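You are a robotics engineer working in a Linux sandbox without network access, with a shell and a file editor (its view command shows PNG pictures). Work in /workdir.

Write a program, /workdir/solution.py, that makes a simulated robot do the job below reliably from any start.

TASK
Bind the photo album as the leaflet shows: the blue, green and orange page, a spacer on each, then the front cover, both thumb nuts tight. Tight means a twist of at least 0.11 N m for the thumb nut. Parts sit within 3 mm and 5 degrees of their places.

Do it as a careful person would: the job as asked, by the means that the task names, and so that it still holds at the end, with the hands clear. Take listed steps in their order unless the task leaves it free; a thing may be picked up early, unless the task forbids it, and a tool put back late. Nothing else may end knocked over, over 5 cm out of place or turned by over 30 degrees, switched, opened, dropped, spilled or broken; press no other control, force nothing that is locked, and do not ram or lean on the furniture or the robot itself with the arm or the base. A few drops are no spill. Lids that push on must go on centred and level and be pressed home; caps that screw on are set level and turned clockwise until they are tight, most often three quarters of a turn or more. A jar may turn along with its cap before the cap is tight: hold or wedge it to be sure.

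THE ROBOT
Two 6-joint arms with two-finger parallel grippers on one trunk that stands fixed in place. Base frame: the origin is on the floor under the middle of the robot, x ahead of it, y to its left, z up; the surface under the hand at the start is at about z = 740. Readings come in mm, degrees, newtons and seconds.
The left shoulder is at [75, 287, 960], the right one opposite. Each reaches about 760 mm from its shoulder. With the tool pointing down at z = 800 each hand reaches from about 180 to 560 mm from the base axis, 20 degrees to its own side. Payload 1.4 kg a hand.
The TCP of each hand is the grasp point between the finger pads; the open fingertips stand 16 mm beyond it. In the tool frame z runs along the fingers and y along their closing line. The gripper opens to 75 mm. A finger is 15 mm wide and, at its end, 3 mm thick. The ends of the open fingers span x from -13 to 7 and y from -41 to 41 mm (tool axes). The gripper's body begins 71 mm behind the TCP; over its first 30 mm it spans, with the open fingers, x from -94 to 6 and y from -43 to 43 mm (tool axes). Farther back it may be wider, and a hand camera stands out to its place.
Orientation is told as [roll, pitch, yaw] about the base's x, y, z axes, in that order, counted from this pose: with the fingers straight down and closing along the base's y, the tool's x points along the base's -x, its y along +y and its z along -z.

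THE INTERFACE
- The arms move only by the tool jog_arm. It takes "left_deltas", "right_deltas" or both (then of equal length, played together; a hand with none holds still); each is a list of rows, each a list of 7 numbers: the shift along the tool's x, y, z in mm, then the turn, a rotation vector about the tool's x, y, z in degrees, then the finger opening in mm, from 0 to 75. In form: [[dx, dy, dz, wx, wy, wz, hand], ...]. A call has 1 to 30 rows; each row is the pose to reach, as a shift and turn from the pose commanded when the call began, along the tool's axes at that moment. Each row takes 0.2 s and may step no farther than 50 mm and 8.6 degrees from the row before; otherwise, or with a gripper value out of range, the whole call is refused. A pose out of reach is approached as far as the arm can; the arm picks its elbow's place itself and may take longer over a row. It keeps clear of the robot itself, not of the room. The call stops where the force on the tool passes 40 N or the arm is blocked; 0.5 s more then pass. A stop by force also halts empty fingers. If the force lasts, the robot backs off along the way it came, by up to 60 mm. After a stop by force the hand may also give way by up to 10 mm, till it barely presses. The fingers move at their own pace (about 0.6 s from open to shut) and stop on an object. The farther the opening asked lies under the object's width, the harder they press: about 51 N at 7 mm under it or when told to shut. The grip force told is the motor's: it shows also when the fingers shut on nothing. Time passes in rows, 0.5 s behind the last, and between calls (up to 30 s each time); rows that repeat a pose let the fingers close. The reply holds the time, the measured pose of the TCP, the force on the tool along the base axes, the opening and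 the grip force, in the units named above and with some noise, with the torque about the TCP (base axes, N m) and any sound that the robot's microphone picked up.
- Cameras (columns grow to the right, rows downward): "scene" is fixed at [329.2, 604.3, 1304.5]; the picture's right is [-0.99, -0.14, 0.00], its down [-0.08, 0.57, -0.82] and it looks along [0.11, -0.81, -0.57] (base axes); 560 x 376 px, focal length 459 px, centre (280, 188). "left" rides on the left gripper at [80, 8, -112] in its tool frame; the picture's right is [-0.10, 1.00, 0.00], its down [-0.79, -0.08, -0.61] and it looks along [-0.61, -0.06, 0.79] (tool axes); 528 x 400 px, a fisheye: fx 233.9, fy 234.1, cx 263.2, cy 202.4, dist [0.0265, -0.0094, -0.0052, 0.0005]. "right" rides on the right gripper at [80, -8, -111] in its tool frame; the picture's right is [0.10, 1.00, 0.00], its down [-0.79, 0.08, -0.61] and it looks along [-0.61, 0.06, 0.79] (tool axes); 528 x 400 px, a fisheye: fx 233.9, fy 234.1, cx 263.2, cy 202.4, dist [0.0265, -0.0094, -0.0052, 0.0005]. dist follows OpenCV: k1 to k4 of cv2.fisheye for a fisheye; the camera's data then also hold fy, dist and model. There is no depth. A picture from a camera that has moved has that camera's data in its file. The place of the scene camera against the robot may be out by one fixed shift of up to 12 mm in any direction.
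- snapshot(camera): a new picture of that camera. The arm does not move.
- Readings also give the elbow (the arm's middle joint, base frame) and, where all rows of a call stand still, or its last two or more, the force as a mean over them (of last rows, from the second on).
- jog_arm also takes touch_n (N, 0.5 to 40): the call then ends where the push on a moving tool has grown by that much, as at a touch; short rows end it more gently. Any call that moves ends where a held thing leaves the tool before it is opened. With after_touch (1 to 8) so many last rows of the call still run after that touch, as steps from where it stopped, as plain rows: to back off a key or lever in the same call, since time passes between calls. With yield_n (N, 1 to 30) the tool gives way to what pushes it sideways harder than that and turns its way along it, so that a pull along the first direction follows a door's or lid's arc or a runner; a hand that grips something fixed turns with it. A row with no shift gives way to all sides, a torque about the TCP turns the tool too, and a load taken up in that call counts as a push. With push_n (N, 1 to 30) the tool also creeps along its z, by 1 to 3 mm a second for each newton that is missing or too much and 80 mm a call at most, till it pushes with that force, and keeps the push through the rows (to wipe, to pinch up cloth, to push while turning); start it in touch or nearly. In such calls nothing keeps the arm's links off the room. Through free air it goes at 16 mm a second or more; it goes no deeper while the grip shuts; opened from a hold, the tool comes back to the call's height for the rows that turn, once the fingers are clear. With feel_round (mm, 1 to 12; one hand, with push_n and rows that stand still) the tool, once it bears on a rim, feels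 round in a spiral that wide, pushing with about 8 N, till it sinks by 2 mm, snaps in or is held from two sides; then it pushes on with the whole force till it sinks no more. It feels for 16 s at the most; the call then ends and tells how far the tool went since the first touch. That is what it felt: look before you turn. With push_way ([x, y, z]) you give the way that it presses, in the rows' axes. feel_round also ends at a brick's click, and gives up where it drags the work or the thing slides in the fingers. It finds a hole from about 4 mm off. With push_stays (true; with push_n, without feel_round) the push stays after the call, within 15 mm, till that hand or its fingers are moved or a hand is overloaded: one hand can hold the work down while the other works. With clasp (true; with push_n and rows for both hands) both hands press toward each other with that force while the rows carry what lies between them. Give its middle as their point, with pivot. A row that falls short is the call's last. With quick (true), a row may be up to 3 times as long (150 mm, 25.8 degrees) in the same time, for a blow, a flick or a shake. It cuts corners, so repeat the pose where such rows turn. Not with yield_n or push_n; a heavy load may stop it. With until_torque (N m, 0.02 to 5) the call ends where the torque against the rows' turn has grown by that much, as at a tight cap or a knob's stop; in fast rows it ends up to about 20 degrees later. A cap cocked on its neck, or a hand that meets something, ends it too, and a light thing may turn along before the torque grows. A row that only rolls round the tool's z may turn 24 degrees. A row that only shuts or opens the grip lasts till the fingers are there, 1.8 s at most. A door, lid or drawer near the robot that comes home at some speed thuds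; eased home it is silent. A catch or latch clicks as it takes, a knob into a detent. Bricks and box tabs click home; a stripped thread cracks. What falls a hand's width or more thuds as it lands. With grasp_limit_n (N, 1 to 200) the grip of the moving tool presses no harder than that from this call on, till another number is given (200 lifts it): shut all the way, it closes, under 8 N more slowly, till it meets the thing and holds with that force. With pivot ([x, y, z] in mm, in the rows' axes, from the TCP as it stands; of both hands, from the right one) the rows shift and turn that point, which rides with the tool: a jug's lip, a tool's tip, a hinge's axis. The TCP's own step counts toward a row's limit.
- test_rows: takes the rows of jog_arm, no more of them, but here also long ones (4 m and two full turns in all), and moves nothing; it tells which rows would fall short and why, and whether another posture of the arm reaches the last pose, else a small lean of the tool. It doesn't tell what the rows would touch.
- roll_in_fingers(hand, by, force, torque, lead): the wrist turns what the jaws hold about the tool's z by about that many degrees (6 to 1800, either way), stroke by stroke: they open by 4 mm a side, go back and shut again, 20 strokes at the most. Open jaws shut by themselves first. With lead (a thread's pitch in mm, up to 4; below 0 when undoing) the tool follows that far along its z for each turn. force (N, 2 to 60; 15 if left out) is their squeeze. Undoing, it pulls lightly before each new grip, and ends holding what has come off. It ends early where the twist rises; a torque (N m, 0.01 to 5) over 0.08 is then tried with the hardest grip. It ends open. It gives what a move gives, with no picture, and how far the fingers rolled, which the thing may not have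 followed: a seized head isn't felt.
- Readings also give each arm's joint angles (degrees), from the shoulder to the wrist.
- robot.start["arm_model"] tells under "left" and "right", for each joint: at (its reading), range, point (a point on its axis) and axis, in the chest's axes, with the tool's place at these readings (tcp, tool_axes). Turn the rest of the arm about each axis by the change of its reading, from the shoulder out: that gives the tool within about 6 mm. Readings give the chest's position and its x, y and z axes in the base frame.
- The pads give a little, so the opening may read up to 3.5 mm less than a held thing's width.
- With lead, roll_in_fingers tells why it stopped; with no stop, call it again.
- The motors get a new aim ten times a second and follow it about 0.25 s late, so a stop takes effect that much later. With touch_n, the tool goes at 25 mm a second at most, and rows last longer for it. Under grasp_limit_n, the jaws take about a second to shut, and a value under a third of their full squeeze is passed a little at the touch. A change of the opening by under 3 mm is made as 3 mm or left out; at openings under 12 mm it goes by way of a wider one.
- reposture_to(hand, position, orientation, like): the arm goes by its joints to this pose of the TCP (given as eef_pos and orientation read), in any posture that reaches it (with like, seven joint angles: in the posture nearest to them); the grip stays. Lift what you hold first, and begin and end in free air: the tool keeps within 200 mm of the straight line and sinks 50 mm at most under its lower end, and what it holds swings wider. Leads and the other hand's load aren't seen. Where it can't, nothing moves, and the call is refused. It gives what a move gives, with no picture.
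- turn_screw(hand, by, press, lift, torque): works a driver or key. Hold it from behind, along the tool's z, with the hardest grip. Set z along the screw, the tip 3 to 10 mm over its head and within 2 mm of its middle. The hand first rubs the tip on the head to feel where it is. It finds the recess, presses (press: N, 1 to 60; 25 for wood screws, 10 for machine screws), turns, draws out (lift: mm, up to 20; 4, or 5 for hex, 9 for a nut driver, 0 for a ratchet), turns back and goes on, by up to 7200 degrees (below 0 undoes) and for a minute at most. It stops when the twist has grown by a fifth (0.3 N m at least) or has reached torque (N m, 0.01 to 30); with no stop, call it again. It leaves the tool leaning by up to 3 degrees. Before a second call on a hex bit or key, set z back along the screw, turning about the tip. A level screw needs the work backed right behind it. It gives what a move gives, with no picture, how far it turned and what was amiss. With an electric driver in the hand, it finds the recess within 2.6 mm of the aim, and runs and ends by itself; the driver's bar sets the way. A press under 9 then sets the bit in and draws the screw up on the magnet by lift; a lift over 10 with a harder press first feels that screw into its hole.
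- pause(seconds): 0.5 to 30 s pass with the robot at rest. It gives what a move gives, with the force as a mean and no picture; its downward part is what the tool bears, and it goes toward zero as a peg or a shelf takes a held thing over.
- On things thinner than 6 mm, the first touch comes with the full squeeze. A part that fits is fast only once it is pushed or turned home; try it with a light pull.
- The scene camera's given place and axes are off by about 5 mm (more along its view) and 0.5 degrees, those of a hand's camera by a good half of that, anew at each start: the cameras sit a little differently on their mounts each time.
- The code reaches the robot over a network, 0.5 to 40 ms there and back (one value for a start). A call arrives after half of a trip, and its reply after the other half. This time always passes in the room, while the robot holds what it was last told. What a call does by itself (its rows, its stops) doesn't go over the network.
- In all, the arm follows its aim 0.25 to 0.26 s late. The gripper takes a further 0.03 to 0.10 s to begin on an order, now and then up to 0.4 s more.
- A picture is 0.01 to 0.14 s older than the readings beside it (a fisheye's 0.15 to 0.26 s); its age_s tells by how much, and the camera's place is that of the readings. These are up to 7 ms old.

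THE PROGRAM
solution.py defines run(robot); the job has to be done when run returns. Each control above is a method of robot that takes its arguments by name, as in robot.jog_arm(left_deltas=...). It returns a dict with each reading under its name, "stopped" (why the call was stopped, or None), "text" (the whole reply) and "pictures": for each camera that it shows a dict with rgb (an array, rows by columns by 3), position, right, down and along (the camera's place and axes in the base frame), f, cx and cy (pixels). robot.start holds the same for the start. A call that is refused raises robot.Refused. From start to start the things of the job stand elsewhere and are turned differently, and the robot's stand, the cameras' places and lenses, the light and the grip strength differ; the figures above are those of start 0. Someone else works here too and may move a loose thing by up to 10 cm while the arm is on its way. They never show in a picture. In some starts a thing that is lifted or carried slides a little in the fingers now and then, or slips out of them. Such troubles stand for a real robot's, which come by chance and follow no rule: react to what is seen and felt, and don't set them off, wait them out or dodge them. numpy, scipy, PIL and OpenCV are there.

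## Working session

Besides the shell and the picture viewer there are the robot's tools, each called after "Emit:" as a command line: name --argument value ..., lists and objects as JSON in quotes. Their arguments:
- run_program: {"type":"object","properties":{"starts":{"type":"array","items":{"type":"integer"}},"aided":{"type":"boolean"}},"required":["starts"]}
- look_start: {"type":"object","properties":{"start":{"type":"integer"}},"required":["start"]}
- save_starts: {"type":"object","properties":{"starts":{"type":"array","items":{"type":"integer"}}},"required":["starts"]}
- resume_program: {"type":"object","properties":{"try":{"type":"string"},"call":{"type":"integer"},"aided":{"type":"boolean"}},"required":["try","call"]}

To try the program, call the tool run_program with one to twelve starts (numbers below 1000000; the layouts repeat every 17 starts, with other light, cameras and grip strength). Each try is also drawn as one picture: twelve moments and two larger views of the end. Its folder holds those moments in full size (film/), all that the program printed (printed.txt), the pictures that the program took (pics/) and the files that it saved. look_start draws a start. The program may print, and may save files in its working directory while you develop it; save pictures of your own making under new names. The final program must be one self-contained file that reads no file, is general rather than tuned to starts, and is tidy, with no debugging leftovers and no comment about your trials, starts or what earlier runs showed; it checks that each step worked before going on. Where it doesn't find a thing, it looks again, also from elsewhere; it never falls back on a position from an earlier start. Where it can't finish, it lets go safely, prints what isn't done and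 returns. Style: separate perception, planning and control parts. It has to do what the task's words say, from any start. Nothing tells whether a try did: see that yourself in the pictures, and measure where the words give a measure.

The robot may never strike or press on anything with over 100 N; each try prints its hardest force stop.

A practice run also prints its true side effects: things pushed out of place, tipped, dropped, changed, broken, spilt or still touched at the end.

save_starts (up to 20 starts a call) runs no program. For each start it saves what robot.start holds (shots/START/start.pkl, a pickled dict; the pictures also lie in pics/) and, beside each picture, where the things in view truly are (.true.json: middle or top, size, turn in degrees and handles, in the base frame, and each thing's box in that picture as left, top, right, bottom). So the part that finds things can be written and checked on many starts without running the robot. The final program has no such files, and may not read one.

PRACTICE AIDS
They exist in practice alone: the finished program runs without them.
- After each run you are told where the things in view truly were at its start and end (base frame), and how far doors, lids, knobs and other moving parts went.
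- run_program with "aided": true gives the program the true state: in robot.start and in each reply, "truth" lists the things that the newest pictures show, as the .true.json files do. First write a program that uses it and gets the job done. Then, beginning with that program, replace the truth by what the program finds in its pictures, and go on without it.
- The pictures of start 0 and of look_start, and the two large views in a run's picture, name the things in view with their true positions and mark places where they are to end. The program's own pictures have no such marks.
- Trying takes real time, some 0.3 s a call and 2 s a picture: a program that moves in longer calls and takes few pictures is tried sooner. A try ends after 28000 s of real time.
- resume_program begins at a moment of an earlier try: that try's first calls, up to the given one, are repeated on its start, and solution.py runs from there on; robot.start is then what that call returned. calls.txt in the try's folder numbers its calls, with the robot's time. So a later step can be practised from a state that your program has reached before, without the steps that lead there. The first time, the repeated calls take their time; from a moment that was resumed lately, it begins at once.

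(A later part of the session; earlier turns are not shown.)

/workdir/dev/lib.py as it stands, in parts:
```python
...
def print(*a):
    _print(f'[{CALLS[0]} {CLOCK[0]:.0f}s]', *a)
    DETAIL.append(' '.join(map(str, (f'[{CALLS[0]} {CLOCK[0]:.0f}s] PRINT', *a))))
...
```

```bash
cd /workdir/dev; cat p7_job.py trace.py main.py build.py
```

```text
# ======================================================================
# Control: the job
# ======================================================================

class Job:
    ATTEMPTS = 10
    ATTEMPTS = 6  # dev
    VIEW_HEIGHT = 170.0
    TWIST = 0.2  # N m; well over what counts as tight, since the reading is coarse

    def __init__(self, robot):
        self.robot = robot
        self.arms = [Arm(robot, 'left'), Arm(robot, 'right')]
        self.scene = Scene()
        self.turned = {'nut1': 0.0, 'nut2': 0.0}

    # ---- the order of work

    def steps(self):
        """(what is to be done, the method that tries it once and tells whether it is done, its subject)"""
        steps = [('find the kit', self.find_kit, None)]
        steps += [(f'calibrate the {arm.side} hand', self.calibrate, arm) for arm in self.arms]
        for name in ALBUM:
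            steps.append((f'put on {name}', self.put_on, name))
            if kind_of(name) == 'nut':
                steps.append((f'tighten {name}', self.tighten, name))
        return steps + [('try nut1 once more', self.tighten, 'nut1')]

    def run(self, steps):
        while steps and self.persist(*steps[0]):
            steps.pop(0)
            checkpoint(self, len(steps))  # dev
        for arm in sorted(self.arms, key=lambda arm: arm is not self.arm):
            try:
                arm.park()
            except Trouble as trouble:
                print(f'Could not park: {trouble}')
        print('Not done: ' + ', '.join(step[0] for step in steps) if steps else 'The album is bound.')

    def persist(self, what, method, subject):
        for _ in range(self.ATTEMPTS):
            say('=====', what)  # dev
            try:
                if method(subject):
                    return True
            except Trouble as trouble:
                print(f'Trying to {what}: {trouble}')
                self.let_go()
        return False

    def let_go(self):
        """Frees the working hand and lifts it clear; a part in mid-air is put down first."""
        arm, scene = self.arm, self.scene
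        try:
            arm.set_grip(arm.grip)
            scene.follow(arm)
            if scene.held and arm.opening > 6 and not scene.on_posts(scene.held):
                arm.rise()
                self.put_down(nearest_rest(arm, scene), guided=False)
        except Trouble as trouble:
            print(f'Putting down: {trouble}')
        if scene.held:
            scene.follow(arm)
            scene.unsure.add(scene.held)
            scene.held = None
        try:
            arm.set_grip(min(75.0, max(arm.grip, arm.opening + 12)))
            arm.rise()
        except Trouble as trouble:
            print(f'Letting go: {trouble}')

    # ---- looking

    def use(self, arm):
        for other in self.arms:
            if other is not arm:
                other.park()
        self.arm = arm
        return arm

    def view(self, arms, point, height):
        arm, tool = plan_view(arms, point, height)
        self.use(arm).grip = 75.0
        arm.move(raised(arm.pose), raised(tool), tool)

    def look(self, name=None, spread=LYING, posts=False):
        """Takes a picture, which has to bear out the part named and any large one that is held."""
        scene = self.scene
        if scene.held and self.arm.opening < 6:
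            raise Trouble(f'{scene.held} has left the fingers')
        spreads = {} if name is None else {name: spread}
        needed = [*spreads] + ([scene.held] if scene.held and kind_of(scene.held) != 'nut' else [])
        if posts:
            spreads['back'] = BETWEEN_BLOCKS
        for missing in scene.update(self.arm.picture(), self.arm, spreads, needed).intersection(needed):
            scene.unsure.add(missing)
            raise Trouble(f'{missing} is not where it should be')

    def find_kit(self, _):
        """Places the board by the pictures of the start, or else by new ones."""
        boards = {}
        for arm in self.arms:
            picture = Picture(self.robot.start['pictures'][arm.side])
            arm.gripper.mask(picture, arm.opening, margin=8)
            board = find_board(picture, picture.told_pose, self.scene.layout())
            if board is not None:
                boards[arm] = board
        if not boards:
            return self.find_board()
        mean = np.mean([(*board[:2, 3], MAT_Z, yaw_of(board)) for board in boards.values()], axis=0)
        self.scene.place_board(flat_pose(*mean))
        for arm, board in boards.items():
            arm.bias.learn(arm.joints, flat_pose(*mean) @ inverse(board) @ arm.camera, arm.gripper.mount)
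        return True

    def find_board(self):
        for point in ((430, 0), (400, -160), (400, 160), (520, 0)):
            self.view(self.arms, point, 220.0)
            board = find_board(self.arm.picture(), self.arm.camera, self.scene.layout())
            if board is not None:
                self.scene.place_board(board)
                self.scene.unsure = set(self.scene.poses) - {'board', *self.scene.stacked}
                return True
        raise Trouble('the board is not in view')

    def calibrate(self, arm):
        """Surveys the kit with a hand's camera, and measures how that camera sits by the fingers in its pictures."""
        scene = self.scene
        self.make_sure('board')
        self.view([arm], scene.poses['back'][:3, 3] + (50, 0, 0), self.VIEW_HEIGHT)
        scene.unsure &= scene.update(arm.picture(), arm, dict.fromkeys(scene.unsure, LYING), sought=True)
        self.view([arm], scene.poses['back'][:3, 3], 75.0)
        views = []
        for opening in (75.0, 40.0, 20.0):
            arm.set_grip(opening)
            views.append((arm.picture(), arm.opening))
        share = arm.gripper.calibrate(views)
        say('calibration', share, difference(arm.gripper.mount, arm.gripper.told_mount))  # dev
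        if share < 0.4:
            arm.gripper.mount = arm.gripper.told_mount
            raise Trouble('the fingers do not show clearly')
        self.look()
        return True

    def make_sure(self, name):
        """Seeks a thing from several sides, unless its place is known."""
        scene = self.scene
        if name not in scene.unsure:
            return
        if name == 'board':
            self.find_board()
            return
        for point in search_points(scene, name):
            try:
                self.view(self.arms, point, self.VIEW_HEIGHT - 30)
            except Trouble as trouble:
                print(f'Looking for {name}: {trouble}')
                continue
            picture = self.arm.picture()
            scene.update(picture, self.arm, {})
            if scene.seek(picture, self.arm.camera, name):
                return
        raise Trouble(f'{name} is nowhere in view')

    # ---- moving the parts

    def put_on(self, name):
        scene = self.scene
        for thing in ('board', 'back', name):
            self.make_sure(thing)
        if not scene.in_place(name):
            carry, direct = plan_carry(self.arms, scene, name)
            say('carry', carry.arm.side, carry.cost, 'direct' if direct else 'relay', carry.end[:3, 3], yaw_of(carry.end), 'lean', tilt_of(carry.grasp), 'heading', heading_of(scene.poses[name] @ carry.grasp), heading_of(carry.end @ carry.grasp))  # dev
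            self.use(carry.arm)
            self.take(name, carry.grasp)
            if not direct:
                self.put_down(carry.end)
                return False
            self.thread(inverse(scene.goal(name)) @ carry.end)
        if scene.in_place(name) and kind_of(name) != 'nut':
            scene.stacked.append(name)
        return scene.in_place(name)

    def take(self, name, grasp):
        arm, scene, kind = self.arm, self.scene, kind_of(name)
        width, spread = HANDLES[kind].width, THREADED if scene.on_posts(name) else LYING
        tool = scene.poses[name] @ grasp
        cramped = Relief(scene.without(name)).hinders(tool, width + FINGER_ROOM) and not scene.on_posts(name)
        arm.grip = width + (8.0 if cramped else FINGER_ROOM)
        via = [raised(arm.pose), raised(tool)]
        for above, tolerance in ((25.0, 4.5), (0.0, 1.5)):
            for _ in range(4):
                arm.settle(shifted(scene.poses[name] @ grasp, z=above), via)
                self.look(name, spread)
                via, miss = (), difference(arm.pose, shifted(scene.poses[name] @ grasp, z=above))
                say('grasp miss', miss)  # dev
                if np.abs(miss[:3]).max() < tolerance:
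                    break
            else:
                raise Trouble(f'the fingers do not get round {name}')
        arm.set_grip(0.0)
        say('closed', arm.opening)  # dev
        if not width - 5 < arm.opening < width + 1.5:
            scene.unsure.add(name)
            raise Trouble(f'the grip on {name} is {arm.opening:.0f} mm wide')
        self.look(None if kind == 'nut' else name, spread)
        scene.hold(name, arm)

    def holding(self, pose):
        """The tool's pose that brings the held part to a pose."""
        return pose @ inverse(self.scene.in_hand)

    def bring_over(self, pose):
        """Carries the held part, level and high over all else, and comes down to a pose in free air."""
        arm, tool = self.arm, self.holding(pose)
        arm.rise()
        arm.settle(tool, via=[raised(arm.pose), raised(tool)])

    def release(self, pose, spread):
        """Opens the fingers, lifts the hand, and looks whether the part lies at the pose."""
        arm, scene, name = self.arm, self.scene, self.scene.held
        arm.set_grip(HANDLES[kind_of(name)].width + 14)
        scene.held, scene.poses[name] = None, pose
        arm.rise()
        self.look(name, spread, posts=spread is THREADED)

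    def put_down(self, place, guided=True):
        self.bring_over(shifted(place, z=8))
        if guided:
            self.look()
        self.arm.sink(self.holding(shifted(place, z=-1)))
        self.release(place, LYING)

    def thread(self, way_round):
        """Puts the held part on the posts, slides it home and lets go; a nut gets its first quarter turn."""
        arm, scene, name = self.arm, self.scene, self.scene.held

        def target(height):
            return shifted(scene.goal(name) @ way_round, z=height)

        if not scene.on_posts(name):
            self.start_on_posts(target, POST_TOP - ALBUM[name][2])
        if kind_of(name) == 'nut':
            arm.move(*[self.holding(target(3.0) @ flat_pose(0, 0, 0, -turned)) for turned in range(15, 91, 15)])
            self.turned[name] = 0.0
            self.release(target(4.0), THREADED)
        else:
            self.slide_down(target)
            self.release(target(0.0), THREADED)
        say('placed', hole_misses(kind_of(name), scene.poses[name], scene.goal(name)).ravel())  # dev

    def start_on_posts(self, target, tips):
        """Sets the held part's holes over the posts' tips by sight, and lowers it on to them."""
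        arm, scene, name = self.arm, self.scene, self.scene.held
        for reach in (2.5, 3.0, 3.5):
            self.bring_over(beside_posts(scene, target(tips + 10), self.holding(target(0))))
            self.look(posts=True)
            for _ in range(4):
                arm.settle(self.holding(target(tips + 3)))
                self.look()
                misses = hole_misses(kind_of(name), scene.poses[name], target(tips))
                say('holes', misses.ravel(), 'slid', difference(scene.in_hand, scene.as_gripped))  # dev
                if np.linalg.norm(misses[:, :2], axis=1).max() < 0.8:
                    break
            if kind_of(name) == 'nut' and scene.slid:
                raise Trouble(f'{name} has slid in the fingers')
            arm.sink(self.holding(target(tips - 5)), pace=1.0)
            self.look()
            say('in', hole_misses(kind_of(name), scene.poses[name], target(tips)).ravel())  # dev
            if not scene.on_posts(name):
                self.wiggle(target(tips - 4), reach)
                self.look()
                say('in after wiggle', hole_misses(kind_of(name), scene.poses[name], target(tips)).ravel())  # dev
            if scene.on_posts(name):
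                return
        raise Trouble(f'{name} does not go on')

    def slide_down(self, target):
        """Lowers the held part along the posts in short steps, and works it loose where it catches."""
        arm, scene, name = self.arm, self.scene, self.scene.held
        catches = 0
        while scene.height(name) > 1.2:
            wanted = max(-1.5, scene.height(name) - 12)
            arm.sink(self.holding(target(wanted)))
            scene.follow(arm)
            if wanted < 0 or scene.height(name) > wanted + 3.5:
                self.look()
            say('down', wanted, hole_misses(kind_of(name), scene.poses[name], target(0)).ravel(), arm.force)  # dev
            if scene.height(name) > max(1.2, wanted + 3.5):
                catches += 1
                if catches > 5:
                    raise Trouble(f'{name} sticks on the posts')
                self.wiggle(target(max(-2.0, scene.height(name) - 4)), 2.5 + 0.5 * catches)
                self.look()
                say('CAUGHT', catches, hole_misses(kind_of(name), scene.poses[name], target(0)).ravel())  # dev

    def wiggle(self, pose, reach):
        """Moves the held part to and fro about a pose that lies a little deeper than it has got."""
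        phases = np.linspace(0, 4 * np.pi, 25)
        steps = [(reach * np.sin(a), reach * np.sin(1.5 * a), 0, 0, 0, 0.4 * reach * np.sin(2.5 * a)) for a in phases]
        self.arm.send(self.arm.aims_for([self.holding(nudged(pose, np.array(step))) for step in steps]))

    # ---- tightening

    def tighten(self, name):
        scene = self.scene
        for thing in ('board', 'back', name):
            self.make_sure(thing)
        if not scene.on_posts(name):
            self.put_on(name)
            return False
        turning = plan_turning(self.arms, scene.goal(name))
        say('turning', turning.arm.side, turning.lean, turning.first, turning.last)  # dev
        arm = self.use(turning.arm)
        arm.grip = HANDLES['nut'].width + 12
        arm.move(raised(arm.pose), raised(turning.tool(turning.first)))
        self.look(name, THREADED)
        arm.settle(turning.tool(turning.first))
        self.look()
        tight = self.screw(name, turning)
        arm.set_grip(HANDLES['nut'].width + 12)
        arm.rise()
        scene.poses[name] = shifted(scene.goal(name), z=max(0.0, 1 - self.turned[name] / NUT_RUN) * 4)
        self.look(name, THREADED)
        say('nut', tight, self.turned[name], hole_misses('nut', scene.poses[name], scene.goal(name)).ravel())  # dev
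        return tight and (scene.height(name) < 2.0 or self.turned[name] > 0.8 * NUT_RUN)

    def screw(self, name, turning):
        """Runs a nut down with quick strokes, and pulls it up slowly once it resists; tells if it got tight."""
        arm, width = self.arm, HANDLES['nut'].width
        resists = True
        for _ in range(40):
            if not resists:
                stroke = turning.arc(turning.first, turning.last, 18)
                resists = arm.swing(stroke, 0.0, expected='torque', until_torque=0.12)
                say('stroke', resists, heading_of(arm.pose), arm.opening, arm.twist, truth_of('nut'))  # dev
            elif self.pull_up(turning):
                return True
            else:
                resists = False
            self.turned[name] += turning.first - heading_of(arm.pose)
            if not width - 5 < arm.opening < width + 1.5:
                raise Trouble('the fingers have lost the nut')
            arm.swing(turning.arc(heading_of(arm.pose), turning.first, 22), width + 10)
        return False

    def pull_up(self, turning):
        """Turns a nut in small steps till the twist, less that of the empty hand, is enough or shows it loose."""
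        arm, idle, twists = self.arm, [], []
        for heading in (turning.first - 6, turning.first - 12):
            arm.move(turning.tool(heading))
            idle.append(arm.twist)
        arm.set_grip(0.0)
        for heading in np.arange(turning.first - 20, turning.last, -8):
            arm.move(turning.tool(heading))
            twists.append(arm.twist - np.mean(idle))
            if len(twists) > 1 and min(twists[-2:]) > self.TWIST - 0.04 and np.mean(twists[-2:]) > self.TWIST:
                say('tight', np.array(idle), np.array(twists))  # dev
                return True
            if len(twists) > 4 and np.mean(twists[-3:]) < 0.06:
                break
        say('loose', np.array(idle), np.array(twists))  # dev
        return False


def run(robot):
    job = Job(robot)
    job.run(job.steps())
import pickle, time, traceback
LOG = []
CALLS = [0]
CLOCK = [0.0]
TRUTH = [[]]
def trace(tag, arm, reply, **more):
    if tag in ('jog', 'snapshot'):
        CALLS[0] += 1
    entry = dict(tag=tag, call=CALLS[0], **more)
    if arm is not None:
        entry.update(side=arm.side, joints=arm.joints, aim=arm.aim, pose=arm.pose, opening=arm.opening, mount=arm.gripper.mount)
    if reply is not None:
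        entry['reply'] = {k: v for k, v in reply.items() if k not in ('pictures',)}
        CLOCK[0] = reply.get('t', 0); TRUTH[0] = reply.get('truth', [])
        if reply.get('stopped'): say('STOP', reply['stopped'], arm.pose[:3, 3])
        for line in reply.get('text', '').split('\n'):
            if 'sound' in line.lower() or 'heard' in line.lower(): say('SOUND', line)
    LOG.append(entry)
def truth_of(word):
    return [(t['centre'], t['yaw'], t['tilt']) for t in TRUTH[0] if word in t['name'] and t['centre'][2] > 770]
_print = print
DETAIL = []
def print(*a):
    _print(f'[{CALLS[0]} {CLOCK[0]:.0f}s]', *a)
    DETAIL.append(' '.join(map(str, (f'[{CALLS[0]} {CLOCK[0]:.0f}s] PRINT', *a))))
def say(*a):
    with np.printoptions(precision=2, suppress=True, linewidth=300):
        DETAIL.append(' '.join(map(str, [f'[{CALLS[0]} {CLOCK[0]:.0f}s]', *[round(float(x), 2) if isinstance(x, (float, np.floating)) else x for x in a]])))
    with open('detail.txt', 'a') as f:
        f.write('\n'.join(DETAIL) + '\n'); DETAIL.clear()
def report_look(scene, arm, fit, spreads, needed, unseen, count, support):
    shown = list(spreads)
    stats = {n: np.r_[fit.support(n), fit.resemblance(n)] for n in spreads}
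    words = ['  look', arm.side[0], 'cam', difference(fit.camera, fit.start['camera']).round(1), 'room', count, support]
    for n in shown: words += ['|', n, difference(fit.poses[n], fit.start[n]).round(1), stats[n], 'UNSEEN' if n in unseen else '']
    say(*words)
    trace('look', arm, None, poses=dict(fit.poses), before=dict(fit.start), camera=fit.camera, held=scene.held, stats=stats, needed=needed, room=(count, support))
CANDS = []
def note_candidate(name, fit, spread, score):
    pose = fit.poses[name]; stats = np.r_[fit.support(name), fit.resemblance(name)]
    CANDS.append((name, pose, stats, spread is THREADED, fit.start[name]))
    if score > 1.1 and not QUIET[0]: say('  candidate', name, pose[:3, 3], yaw_of(pose), tilt_of(pose), stats)
QUIET = [False]
def dump():
    say('end')
    pickle.dump(LOG, open('log.pkl', 'wb'))
def checkpoint(job, left):
    state = dict(calls=CALLS[0], left=left, scene=vars(job.scene), active=job.arms.index(job.arm), turned=job.turned,
                 arms=[{**{k: v for k, v in vars(a).items() if k != 'robot'}, 'chain': vars(a.chain), 'bias': {k: v for k, v in vars(a.bias).items() if k != 'chain'}, 'gripper': vars(a.gripper)} for a in job.arms])
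    pickle.dump(state, open(f'state{CALLS[0]}.pkl', 'wb'))
    say('checkpoint')
def restore(robot, path):
    state = pickle.load(open(path, 'rb'))
    job = Job.__new__(Job); job.robot = robot; job.scene = Scene(); vars(job.scene).update(state['scene']); job.arms = []
    for s in state['arms']:
        a = Arm.__new__(Arm); a.robot = robot
        a.chain = Chain.__new__(Chain); vars(a.chain).update(s.pop('chain'))
        a.bias = Bias(a.chain); vars(a.bias).update(s.pop('bias'))
        a.gripper = Gripper(None); vars(a.gripper).update(s.pop('gripper'))
        vars(a).update(s); job.arms.append(a)
    job.arm = job.arms[state['active']]; job.turned = state['turned']
    CALLS[0] = state['calls']
    return job, job.steps()[-state['left']:]
_run = run
def run(robot):
    try:
        _run(robot)
    except Exception:
        say(traceback.format_exc()); raise
    finally:
        dump()
import glob,sys,re
# build.py [main file]  -> dev build ; build.py final -> tidy build
src=''.join(open(f).read() for f in sorted(glob.glob('/workdir/dev/p[0-9]_*.py')))
if sys.argv[1]=='final':
    src=''.join(l for l in src.splitlines(True) if not l.rstrip().endswith('# dev'))
else:
    src+='\n\n'+open('/workdir/dev/trace.py').read()+'\n\n'+open('/workdir/dev/'+sys.argv[1]).read()
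compile(src,'s','exec')
open('/workdir/solution.py','w').write(src)
```

```bash
cd /workdir/dev; cat main.py; echo ----; cat x8.py; echo ----; cat load.py; echo ----; cat see.py; echo ----; cat ana.py; echo ----; cat t47.py; ls ../runs | tail -50
```

```text
_run = run
def run(robot):
    try:
        _run(robot)
    except Exception:
        say(traceback.format_exc()); raise
    finally:
        dump()
----
import pickle, time, traceback, random
def reach_map(job):
    arm=job.arms[1]; out=[]
    for yaw in (-60,0,60):
      for z in (770,850,900):
        for y in range(-440,-79,60):
          for x in range(140,301,20):
            pose=pose_of(tool_rotation(0,0,yaw),(x,y,z))
            j=arm.chain.solve(pose,arm.chain.zero)
            S=inverse(arm.chain.forward(arm.aim))@pose
            r=job.robot.test_rows(right_deltas=[[*map(float,np.r_[S[:3,3],rotvec_of(S)]),75.0]])
            out.append((x,y,z,yaw,j,r['text']))
            if 'short' not in r['text'] and 'body' not in r['text']: break
    pickle.dump(out,open('reach.pkl','wb'))
def drop(job,name,rng):
    scene=job.scene
    job.make_sure(name)
    carry,direct=plan_carry(job.arms,scene,name)
    arm=job.use(carry.arm); job.take(name,carry.grasp)
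    arm.rise()
    tool=raised(job.holding(carry.end))
    aims=arm.line(arm.aim,arm.joints_for(tool),28.0)
    k=rng.randrange(len(aims))
    command=inverse(arm.chain.forward(arm.aim))
    steps=[command@arm.chain.forward(a) for a in aims[:k+2]]
    rows=[[*map(float,np.r_[s[:3,3],rotvec_of(s)]),0.0 if i<k else HANDLES[kind_of(name)].width+4] for i,s in enumerate(steps)]
    reply=job.robot.jog_arm(**{arm.side+'_deltas':rows}); arm.note(reply); arm.aim=arm.joints if reply['stopped'] else aims[len(rows)-1]; trace('jog',arm,reply,rows=len(rows))
    scene.follow(arm); scene.held=None; arm.set_grip(75.0); arm.set_grip(75.0)
    say('DROPPED',name,scene.poses[name][:3,3])
    LOG.append(dict(tag='drop',call=CALLS[0],name=name,pose=scene.poses[name]))
    scene.unsure.add(name)
    for point in search_points(scene,name)[:3]:
        try:
            job.view(job.arms,point,140); pic=job.arm.picture(); scene.update(pic,job.arm,{})
            job.arm.set_grip(75.0)
        except Trouble as t: print(t)
def _go(robot):
    job=Job(robot); steps=job.steps()
    seed=int(abs(robot.start['left_eef_pos'][0])*10+abs(robot.start['pictures']['left']['rgb'].mean())*1000)
    rng=random.Random(seed)
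    for s in steps[:3]: job.persist(*s)
    for name in ['nut2','nut1','spacer1','spacer2','spacer3',rng.choice(['blue','green','orange','front'])]:
        try: drop(job,name,rng)
        except Trouble as t:
            print(name,t); job.let_go()
    for a in job.arms: a.park()
    if robot.start['left_eef_pos'][0]<0: pass
    return job
def run(robot):
    try:
        job=_go(robot)
        if REACH: reach_map(job)
    except Exception:
        say(traceback.format_exc()); raise
    finally:
        dump()
REACH=False
----
import glob,sys,types
sys.path.insert(0,'/workdir/dev')
src=''.join(open(f).read() for f in sorted(glob.glob('/workdir/dev/p[0-9]_*.py')))
open('/workdir/dev/lib.py','w').write(src+'\n\n'+open('/workdir/dev/trace.py').read())
from lib import *
from mont import montage
import pickle,time
np.set_printoptions(precision=2,suppress=True,linewidth=170)
def overlay(fit,s=2):
    im=cv2.resize(fit.picture.rgb[...,::-1].astype(np.uint8),None,fx=s,fy=s,interpolation=cv2.INTER_CUBIC)
    h=cv2.resize(fit.picture.hidden,None,fx=s,fy=s,interpolation=cv2.INTER_NEAREST)
    cs,_=cv2.findContours(h,cv2.RETR_LIST,cv2.CHAIN_APPROX_NONE); cv2.drawContours(im,cs,-1,(255,255,0),1)
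    for u,m in zip(fit.edges.pixels,fit.miss):
        c=(0,255,0) if abs(m)<0.5 else (0,255,255) if abs(m)<1 else (0,0,255)
        cv2.circle(im,tuple(np.round(((u+.5)*s-.5)*16).astype(int)),16,c,-1,cv2.LINE_AA,4)
    return im
def crude_mask(pic,op=75):
    d=(75-op)*0.78
    cv2.fillPoly(pic.hidden,[np.array([(90+d,275),(192+d,160),(214+d,160),(214+d,270),(312-d,275),(312-d,160),(336-d,160),(430-d,275),(440,400),(90,400)]).astype(np.int32)],1)
def ortho(pic,cam,pose,x0,x1,y0,y1,z,res):
    X,Y=np.meshgrid(np.arange(x1,x0,-res),np.arange(y1,y0,-res),indexing='ij')
    u=pic.project(apply(inverse(cam)@pose,np.stack([X,Y,X*0+z],-1))).astype(np.float32)
    return cv2.remap(pic.rgb[...,::-1].astype(np.uint8),u[...,0],u[...,1],cv2.INTER_CUBIC)
def ticks(im,x0,x1,y0,y1,res,every=10):
    im=im.copy()
    for x in np.arange(np.ceil(x0/every)*every,x1,every):
        for y in np.arange(np.ceil(y0/every)*every,y1,every):
            cv2.drawMarker(im,(round((y1-y)/res),round((x1-x)/res)),(255,0,255) if x==0 or y==0 else (255,255,0),cv2.MARKER_CROSS,4)
    return im
----
# see.py RUN cols scale call call ...   (pictures by my call numbers)
import sys,glob,pickle,json,cv2,numpy as np
sys.path.insert(0,'/workdir/dev')
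from mont import montage
def pics(run):
    run=glob.glob(f'/workdir/runs/{run}*')[0] if not run.startswith('/') else run
    L=pickle.load(open(run+'/log.pkl','rb'))
    files=[f for f in sorted(glob.glob(run+'/pics/*.png'),key=lambda f:int(f.split('/')[-1].split('_')[0]))]
    calls=[e['call'] for e in L if e['tag']=='snapshot']
    return L,dict(zip(calls,files[len(files)-len(calls):]))
def data(f):
    d=json.load(open(f[:-4]+'.json')); d['rgb']=cv2.imread(f)[...,::-1]; return d
if __name__=='__main__':
    L,P=pics(sys.argv[1]); ims=[]
    for c in sys.argv[4:]:
        im=cv2.imread(P[int(c)])[20:330,50:480].copy(); cv2.putText(im,c,(5,15),0,0.5,(0,255,255),1); ims.append(im)
    montage(ims,int(sys.argv[2]),s=float(sys.argv[3]))
----
from load import *
from see import pics,data
def truth_at(L,i):
    for e in L[i::-1]:
        if 'reply' in e and 'truth' in e['reply']: return e['reply']['truth']
def true_pose(t):
    h=t['size'][2]
    return flat_pose(t['centre'][0],t['centre'][1],t['foot_top_z'][0],t['yaw']+90)
WORD={'blue':'page','green':'page','orange':'page','front':'front','spacer':'spacer','nut':'nut','back':'back','board':'board'}
def errors(L,i,name):
    e=L[i]; T=truth_at(L,i); b=[t for t in T if 'board' in t['name']]
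    if not b: return None
    B=true_pose(b[0]); B[2,3]=749
    est=B@inverse(e['poses']['board'])@e['poses'][name]
    c=[true_pose(t) for t in T if WORD[kind_of(name)] in t['name']]
    if not c: return None
    c=min(c,key=lambda p:np.linalg.norm((p-est)[:3,3]))
    return difference(est,c)
def refit(L,P,call,levels=Fit.FINE,which=-1):
    e=[e for e in L if e['tag']=='look' and e['call']==call][which]
    pic=Picture(data(P[call])); Gripper(e['mount']).mask(pic,e['opening'])
    spread={'camera':CAMERA_NEAR}
    if e['held']: spread[e['held']]=spread_for(e['held'],GRIPPED)
    return e,pic,Fit(pic,e['camera'],e['poses'],spread,levels,held=e['held'])
def show(run,calls,cols=2,s=2,crop=None):
    L,P=pics(run); ims=[]
    for c in calls:
        e,pic,f=refit(L,P,c); im=overlay(f,s)
        if crop: im=im[crop[1]*s:crop[3]*s,crop[0]*s:crop[2]*s].copy()
        cv2.putText(im,str(c),(5,15),0,0.5,(0,255,255),1); ims.append(im)
    montage(ims,cols)
----
from ana import *
for run in sorted(glob.glob('/workdir/runs/01[67]*')):
    L=pickle.load(open(run+'/log.pkl','rb'))
    for i,e in enumerate(L):
        if e['tag']=='drop':
            j=next((k for k in range(i,len(L)) if L[k]['tag']=='snapshot'),None)
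            if j is None: continue
            k=next(k for k in range(j,len(L)) if L[k]['tag']=='jog')
            c=[t for t in L[k]['reply']['truth'] if WORD[kind_of(e['name'])] in t['name']]
            t=min(c,key=lambda t:np.linalg.norm(t['centre'][:2]-e['pose'][:2,3]))
            print(run[-12:],e['call'],e['name'],e['pose'][:3,3].round(),t['centre'],'tilt',t['tilt'],t['foot_top_z'],t['yaw'])
002_start1
003_start0
004_start19
004_start2
004_start36
004_start53
005_start1
006_start1
007_start2
008_start2
009_start2
010_start2
011_start2
012_start2
013_start2
014_start102
014_start105
014_start109
014_start110
015_start170
015_start173
015_start174
015_start175
015_start176
015_start177
015_start178
015_start179
015_start181
015_start182
015_start184
015_start186
016_start1
017_start0
017_start102
017_start105
017_start109
017_start110
017_start19
017_start2
017_start36
```

```bash
cd /workdir/dev; export OMP_NUM_THREADS=1 OPENBLAS_NUM_THREADS=1; cat t37.py; echo; python t47.py; python - <<'E'
import pickle
L=pickle.load(open('/workdir/runs/017_start0/log.pkl','rb'))
e=[e for e in L if e['tag']=='jog'][-3]
for t in e['reply']['truth']: print(t)
E
```

```text
from ana import *
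import multiprocessing as mp
looks=[]
for run in sys.argv[1:]:
    L,P=pics(run); last=None
    for i,e in enumerate(L):
        if e['tag']=='look' and e['room'][1]>0.45 and (last is None or np.abs(e['joints']-last).max()>4 or e['opening']!=op and abs(e['opening']-op)>3):
            last=e['joints']; op=e['opening']
            names=[n for n in e['stats'] if (n in e['needed'] or len(e['stats'])>6)]
            names=[n for n in names if (lambda d: d is not None and np.abs(d[:3]).max()<3)(errors(L,i,n))]
            if names: looks.append((e,P[e['call']],names,run[-3:]))
def one(k):
    e,file,names,run=looks[k]; pic=Picture(data(file)); Gripper(e['mount']).mask(pic,e['opening'])
    spread={'camera':CAMERA_NEAR,**{n:spread_for(n,GRIPPED if n==e['held'] else LYING) for n in names}}
    f=Fit(pic,e['camera'],e['poses'],spread,Fit.MEDIUM,held=e['held'])
    return [(kind_of(n),'held' if n==e['held'] else 'survey' if len(e['stats'])>6 else 'free',np.r_[f.support(n),f.resemblance(n)],(run,e['call'])) for n in names]+[('room','',np.r_[f.support(*[n for n in f.poses if n!=e['held']]),0,0],(run,e['call']))]
if __name__=='__main__':
    cv2.setNumThreads(0); G={}
    with mp.Pool(2) as p:
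        for rows in p.imap(one,range(len(looks))):
            for k,m,v,w in rows: G.setdefault((k,m),[]).append((v,w))
    for k in sorted(G):
        V=np.array([v for v,w in G[k]]); print(str(k).ljust(22),len(V),'min',V.min(0),'10%',np.percentile(V,10,axis=0),'med',np.median(V,0),G[k][V[:,1].argmin()][1])

[0 0s] s/016_start1 36 nut2 [398.  98. 835.] [399.0, 71.0, 759.0] tilt 0 [753.0, 765.0] -33.0
[0 0s] s/016_start1 59 nut1 [333.  97. 834.] [334.0, 75.0, 759.0] tilt 0 [753.0, 765.0] -33.0
[0 0s] s/016_start1 82 spacer1 [366.   9. 835.] [368.0, -28.0, 757.0] tilt 0 [753.0, 762.0] -90.0
[0 0s] s/016_start1 105 spacer2 [367.  28. 837.] [368.0, -28.0, 757.0] tilt 0 [753.0, 762.0] -90.0
[0 0s] s/016_start1 128 spacer3 [ 369. -123.  833.] [368.0, -172.0, 753.0] tilt 0 [749.0, 758.0] -90.0
[0 0s] s/016_start1 150 orange [363. 199. 833.] [365.0, 235.0, 762.0] tilt 0 [756.0, 768.0] -90.0
[0 0s] s/017_start0 32 nut2 [ 445. -101.  834.] [417.0, -159.0, 755.0] tilt 180 [749.0, 761.0] -96.0
[0 0s] s/017_start0 51 nut1 [380. -42. 832.] [374.0, -104.0, 762.0] tilt 90 [749.0, 775.0] -23.0
[0 0s] s/017_start0 74 spacer1 [410.  -4. 834.] [414.0, -31.0, 757.0] tilt 180 [753.0, 762.0] 90.0
[0 0s] s/017_start0 95 spacer2 [413.  -6. 834.] [417.0, -19.0, 765.0] tilt 26 [758.0, 773.0] -90.0
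[0 0s] s/017_start0 118 spacer3 [ 412. -239.  834.] [414.0, -293.0, 753.0] tilt 0 [749.0, 758.0] -90.0
[0 0s] s/017_start0 140 green [482.  32. 824.] [520.0, 81.0, 761.0] tilt 3 [752.0, 770.0] -90.0
[0 0s] 017_start102 34 nut2 [458.  -9. 836.] [445.0, -50.0, 759.0] tilt 0 [753.0, 765.0] -64.0
[0 0s] 017_start102 55 nut1 [ 391. -304.  832.] [380.0, -344.0, 755.0] tilt 0 [749.0, 761.0] -88.0
[0 0s] 017_start102 85 spacer2 [ 424. -169.  836.] [414.0, -207.0, 753.0] tilt 0 [749.0, 758.0] -90.0
[0 0s] 017_start102 110 spacer3 [420. -46. 831.] [412.0, -100.0, 757.0] tilt 0 [753.0, 762.0] -90.0
[0 0s] 017_start102 134 green [531.  83. 826.] [552.0, 127.0, 762.0] tilt 0 [756.0, 768.0] -90.0
[0 0s] 017_start105 43 nut1 [555. 184. 834.] [529.0, 138.0, 765.0] tilt 0 [759.0, 771.0] -36.0
[0 0s] 017_start105 80 spacer2 [411. -93. 834.] [407.0, -100.0, 753.0] tilt 0 [749.0, 758.0] -73.0
[0 0s] 017_start105 106 blue [419.  85. 825.] [422.0, 85.0, 785.0] tilt 22 [753.0, 817.0] -91.0
[0 0s] 017_start109 36 nut2 [463. -26. 831.] [454.0, -73.0, 755.0] tilt 0 [749.0, 761.0] -71.0
[0 0s] 017_start109 60 nut1 [496. 138. 829.] [499.0, 79.0, 755.0] tilt 180 [749.0, 761.0] -117.0
[0 0s] 017_start109 79 spacer1 [409.  55. 833.] [410.0, 13.0, 753.0] tilt 0 [749.0, 758.0] -90.0
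[0 0s] 017_start109 98 spacer2 [408. 159. 829.] [415.0, 124.0, 757.0] tilt 0 [753.0, 762.0] -90.0
[0 0s] 017_start109 118 spacer3 [ 406. -107.  838.] [414.0, -106.0, 753.0] tilt 0 [749.0, 758.0] -90.0
[0 0s] 017_start109 139 blue [505. 126. 827.] [534.0, 136.0, 764.0] tilt 3 [754.0, 774.0] -90.0
[0 0s] 017_start110 36 nut2 [437. -69. 833.] [411.0, -127.0, 755.0] tilt 0 [749.0, 761.0] -74.0
[0 0s] 017_start110 58 nut1 [390. -82. 832.] [411.0, -127.0, 755.0] tilt 0 [749.0, 761.0] -74.0
[0 0s] 017_start110 81 spacer1 [367. 140. 829.] [364.0, 122.0, 757.0] tilt 0 [753.0, 762.0] -90.0
[0 0s] 017_start110 126 orange [368. 115. 831.] [365.0, 191.0, 787.0] tilt 25 [751.0, 822.0] -91.0
[0 0s] /017_start19 34 nut2 [ 356. -277.  833.] [340.0, -315.0, 755.0] tilt 0 [749.0, 761.0] -90.0
[0 0s] /017_start19 51 nut1 [276.  23. 832.] [283.0, -14.0, 759.0] tilt 0 [753.0, 765.0] -65.0
[0 0s] /017_start19 74 spacer1 [ 319. -101.  836.] [319.0, -132.0, 753.0] tilt 0 [749.0, 758.0] -91.0
[0 0s] /017_start19 97 spacer2 [312.  40. 836.] [319.0, 30.0, 757.0] tilt 0 [753.0, 762.0] -90.0
[0 0s] /017_start19 130 green [430. 158. 829.] [462.0, 184.0, 762.0] tilt 0 [756.0, 768.0] -89.0
[0 0s] s/017_start2 32 nut2 [ 357. -280.  833.] [340.0, -315.0, 755.0] tilt 0 [749.0, 761.0] -90.0
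[0 0s] s/017_start2 49 nut1 [ 294. -226.  833.] [282.0, -299.0, 755.0] tilt 180 [749.0, 761.0] 83.0
[0 0s] s/017_start2 101 orange [310.  64. 831.] [317.0, 120.0, 761.0] tilt 2 [753.0, 770.0] -90.0
[0 0s] /017_start36 32 nut2 [ 357. -277.  831.] [339.0, -315.0, 755.0] tilt 0 [749.0, 761.0] -90.0
[0 0s] /017_start36 53 nut1 [ 299. -256.  835.] [282.0, -293.0, 755.0] tilt 0 [749.0, 761.0] -88.0
[0 0s] /017_start36 84 spacer2 [315.  42. 837.] [318.0, 31.0, 757.0] tilt 0 [753.0, 762.0] -91.0
[0 0s] /017_start36 111 spacer3 [311.  38. 831.] [319.0, 29.0, 761.0] tilt 1 [756.0, 766.0] -86.0
[0 0s] /017_start36 130 orange [309. 122. 832.] [315.0, 177.0, 762.0] tilt 0 [756.0, 768.0] -90.0
{'name': 'album page', 'centre': [562.0, -70.0, 762.0], 'size': [146.0, 106.0, 12.0], 'yaw': -90.0, 'tilt': 0, 'foot_top_z': [756.0, 768.0]}
{'name': 'album spacer', 'centre': [414.0, -31.0, 757.0], 'size': [18.0, 106.0, 9.0], 'yaw': 90.0, 'tilt': 180, 'foot_top_z': [753.0, 762.0]}
{'name': 'album page', 'centre': [520.0, 81.0, 761.0], 'size': [146.0, 106.0, 12.0], 'yaw': -90.0, 'tilt': 3, 'foot_top_z': [752.0, 770.0]}
{'name': 'album spacer', 'centre': [417.0, -19.0, 765.0], 'size': [18.0, 106.0, 9.0], 'yaw': -90.0, 'tilt': 26, 'foot_top_z': [757.0, 773.0]}
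{'name': 'album page', 'centre': [412.0, 135.0, 762.0], 'size': [146.0, 106.0, 12.0], 'yaw': -90.0, 'tilt': 0, 'foot_top_z': [756.0, 768.0]}
{'name': 'album spacer', 'centre': [414.0, -293.0, 753.0], 'size': [18.0, 106.0, 9.0], 'yaw': -90.0, 'tilt': 0, 'foot_top_z': [749.0, 758.0]}
{'name': 'front cover', 'centre': [562.0, -260.0, 763.0], 'size': [150.0, 110.0, 15.0], 'yaw': -90.0, 'tilt': 0, 'foot_top_z': [756.0, 771.0]}
{'name': 'thumb nut', 'centre': [374.0, -104.0, 762.0], 'size': [20.0, 20.0, 12.0], 'yaw': -23.0, 'tilt': 90, 'foot_top_z': [749.0, 775.0]}
{'name': 'thumb nut', 'centre': [417.0, -159.0, 755.0], 'size': [20.0, 20.0, 12.0], 'yaw': -96.0, 'tilt': 180, 'foot_top_z': [749.0, 761.0]}
{'name': 'back cover', 'centre': [414.0, -70.0, 775.0], 'size': [150.0, 110.0, 52.0], 'yaw': -90.0, 'tilt': 0, 'foot_top_z': [749.0, 801.0]}
{'name': 'photo album project board', 'centre': [484.0, -80.0, 748.0], 'size': [620.0, 290.0, 16.0], 'yaw': -90.0, 'tilt': 0, 'foot_top_z': [740.0, 756.0]}
{'name': 'photo album leaflet', 'centre': [778.0, -59.0, 873.0], 'size': [420.0, 193.0, 265.0], 'yaw': -92.0, 'tilt': 0, 'foot_top_z': [740.0, 1005.0]}
{'name': 'yellow rainbow t-shirt', 'centre': [594.0, -599.0, 773.0], 'corners': [[689.0, -618.0, 758.0], [520.0, -500.0, 745.0], [494.0, -550.0, 741.0], [622.0, -711.0, 746.0]], 'top_z': 855.0, 'own_corners': [[528.0, -602.0, 741.0], [584.0, -604.0, 741.0], [622.0, -698.0, 741.0], [536.0, -521.0, 746.0]], 'lies_open': 0.2, 'neck': [677.0, -605.0, 742.0]}
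```

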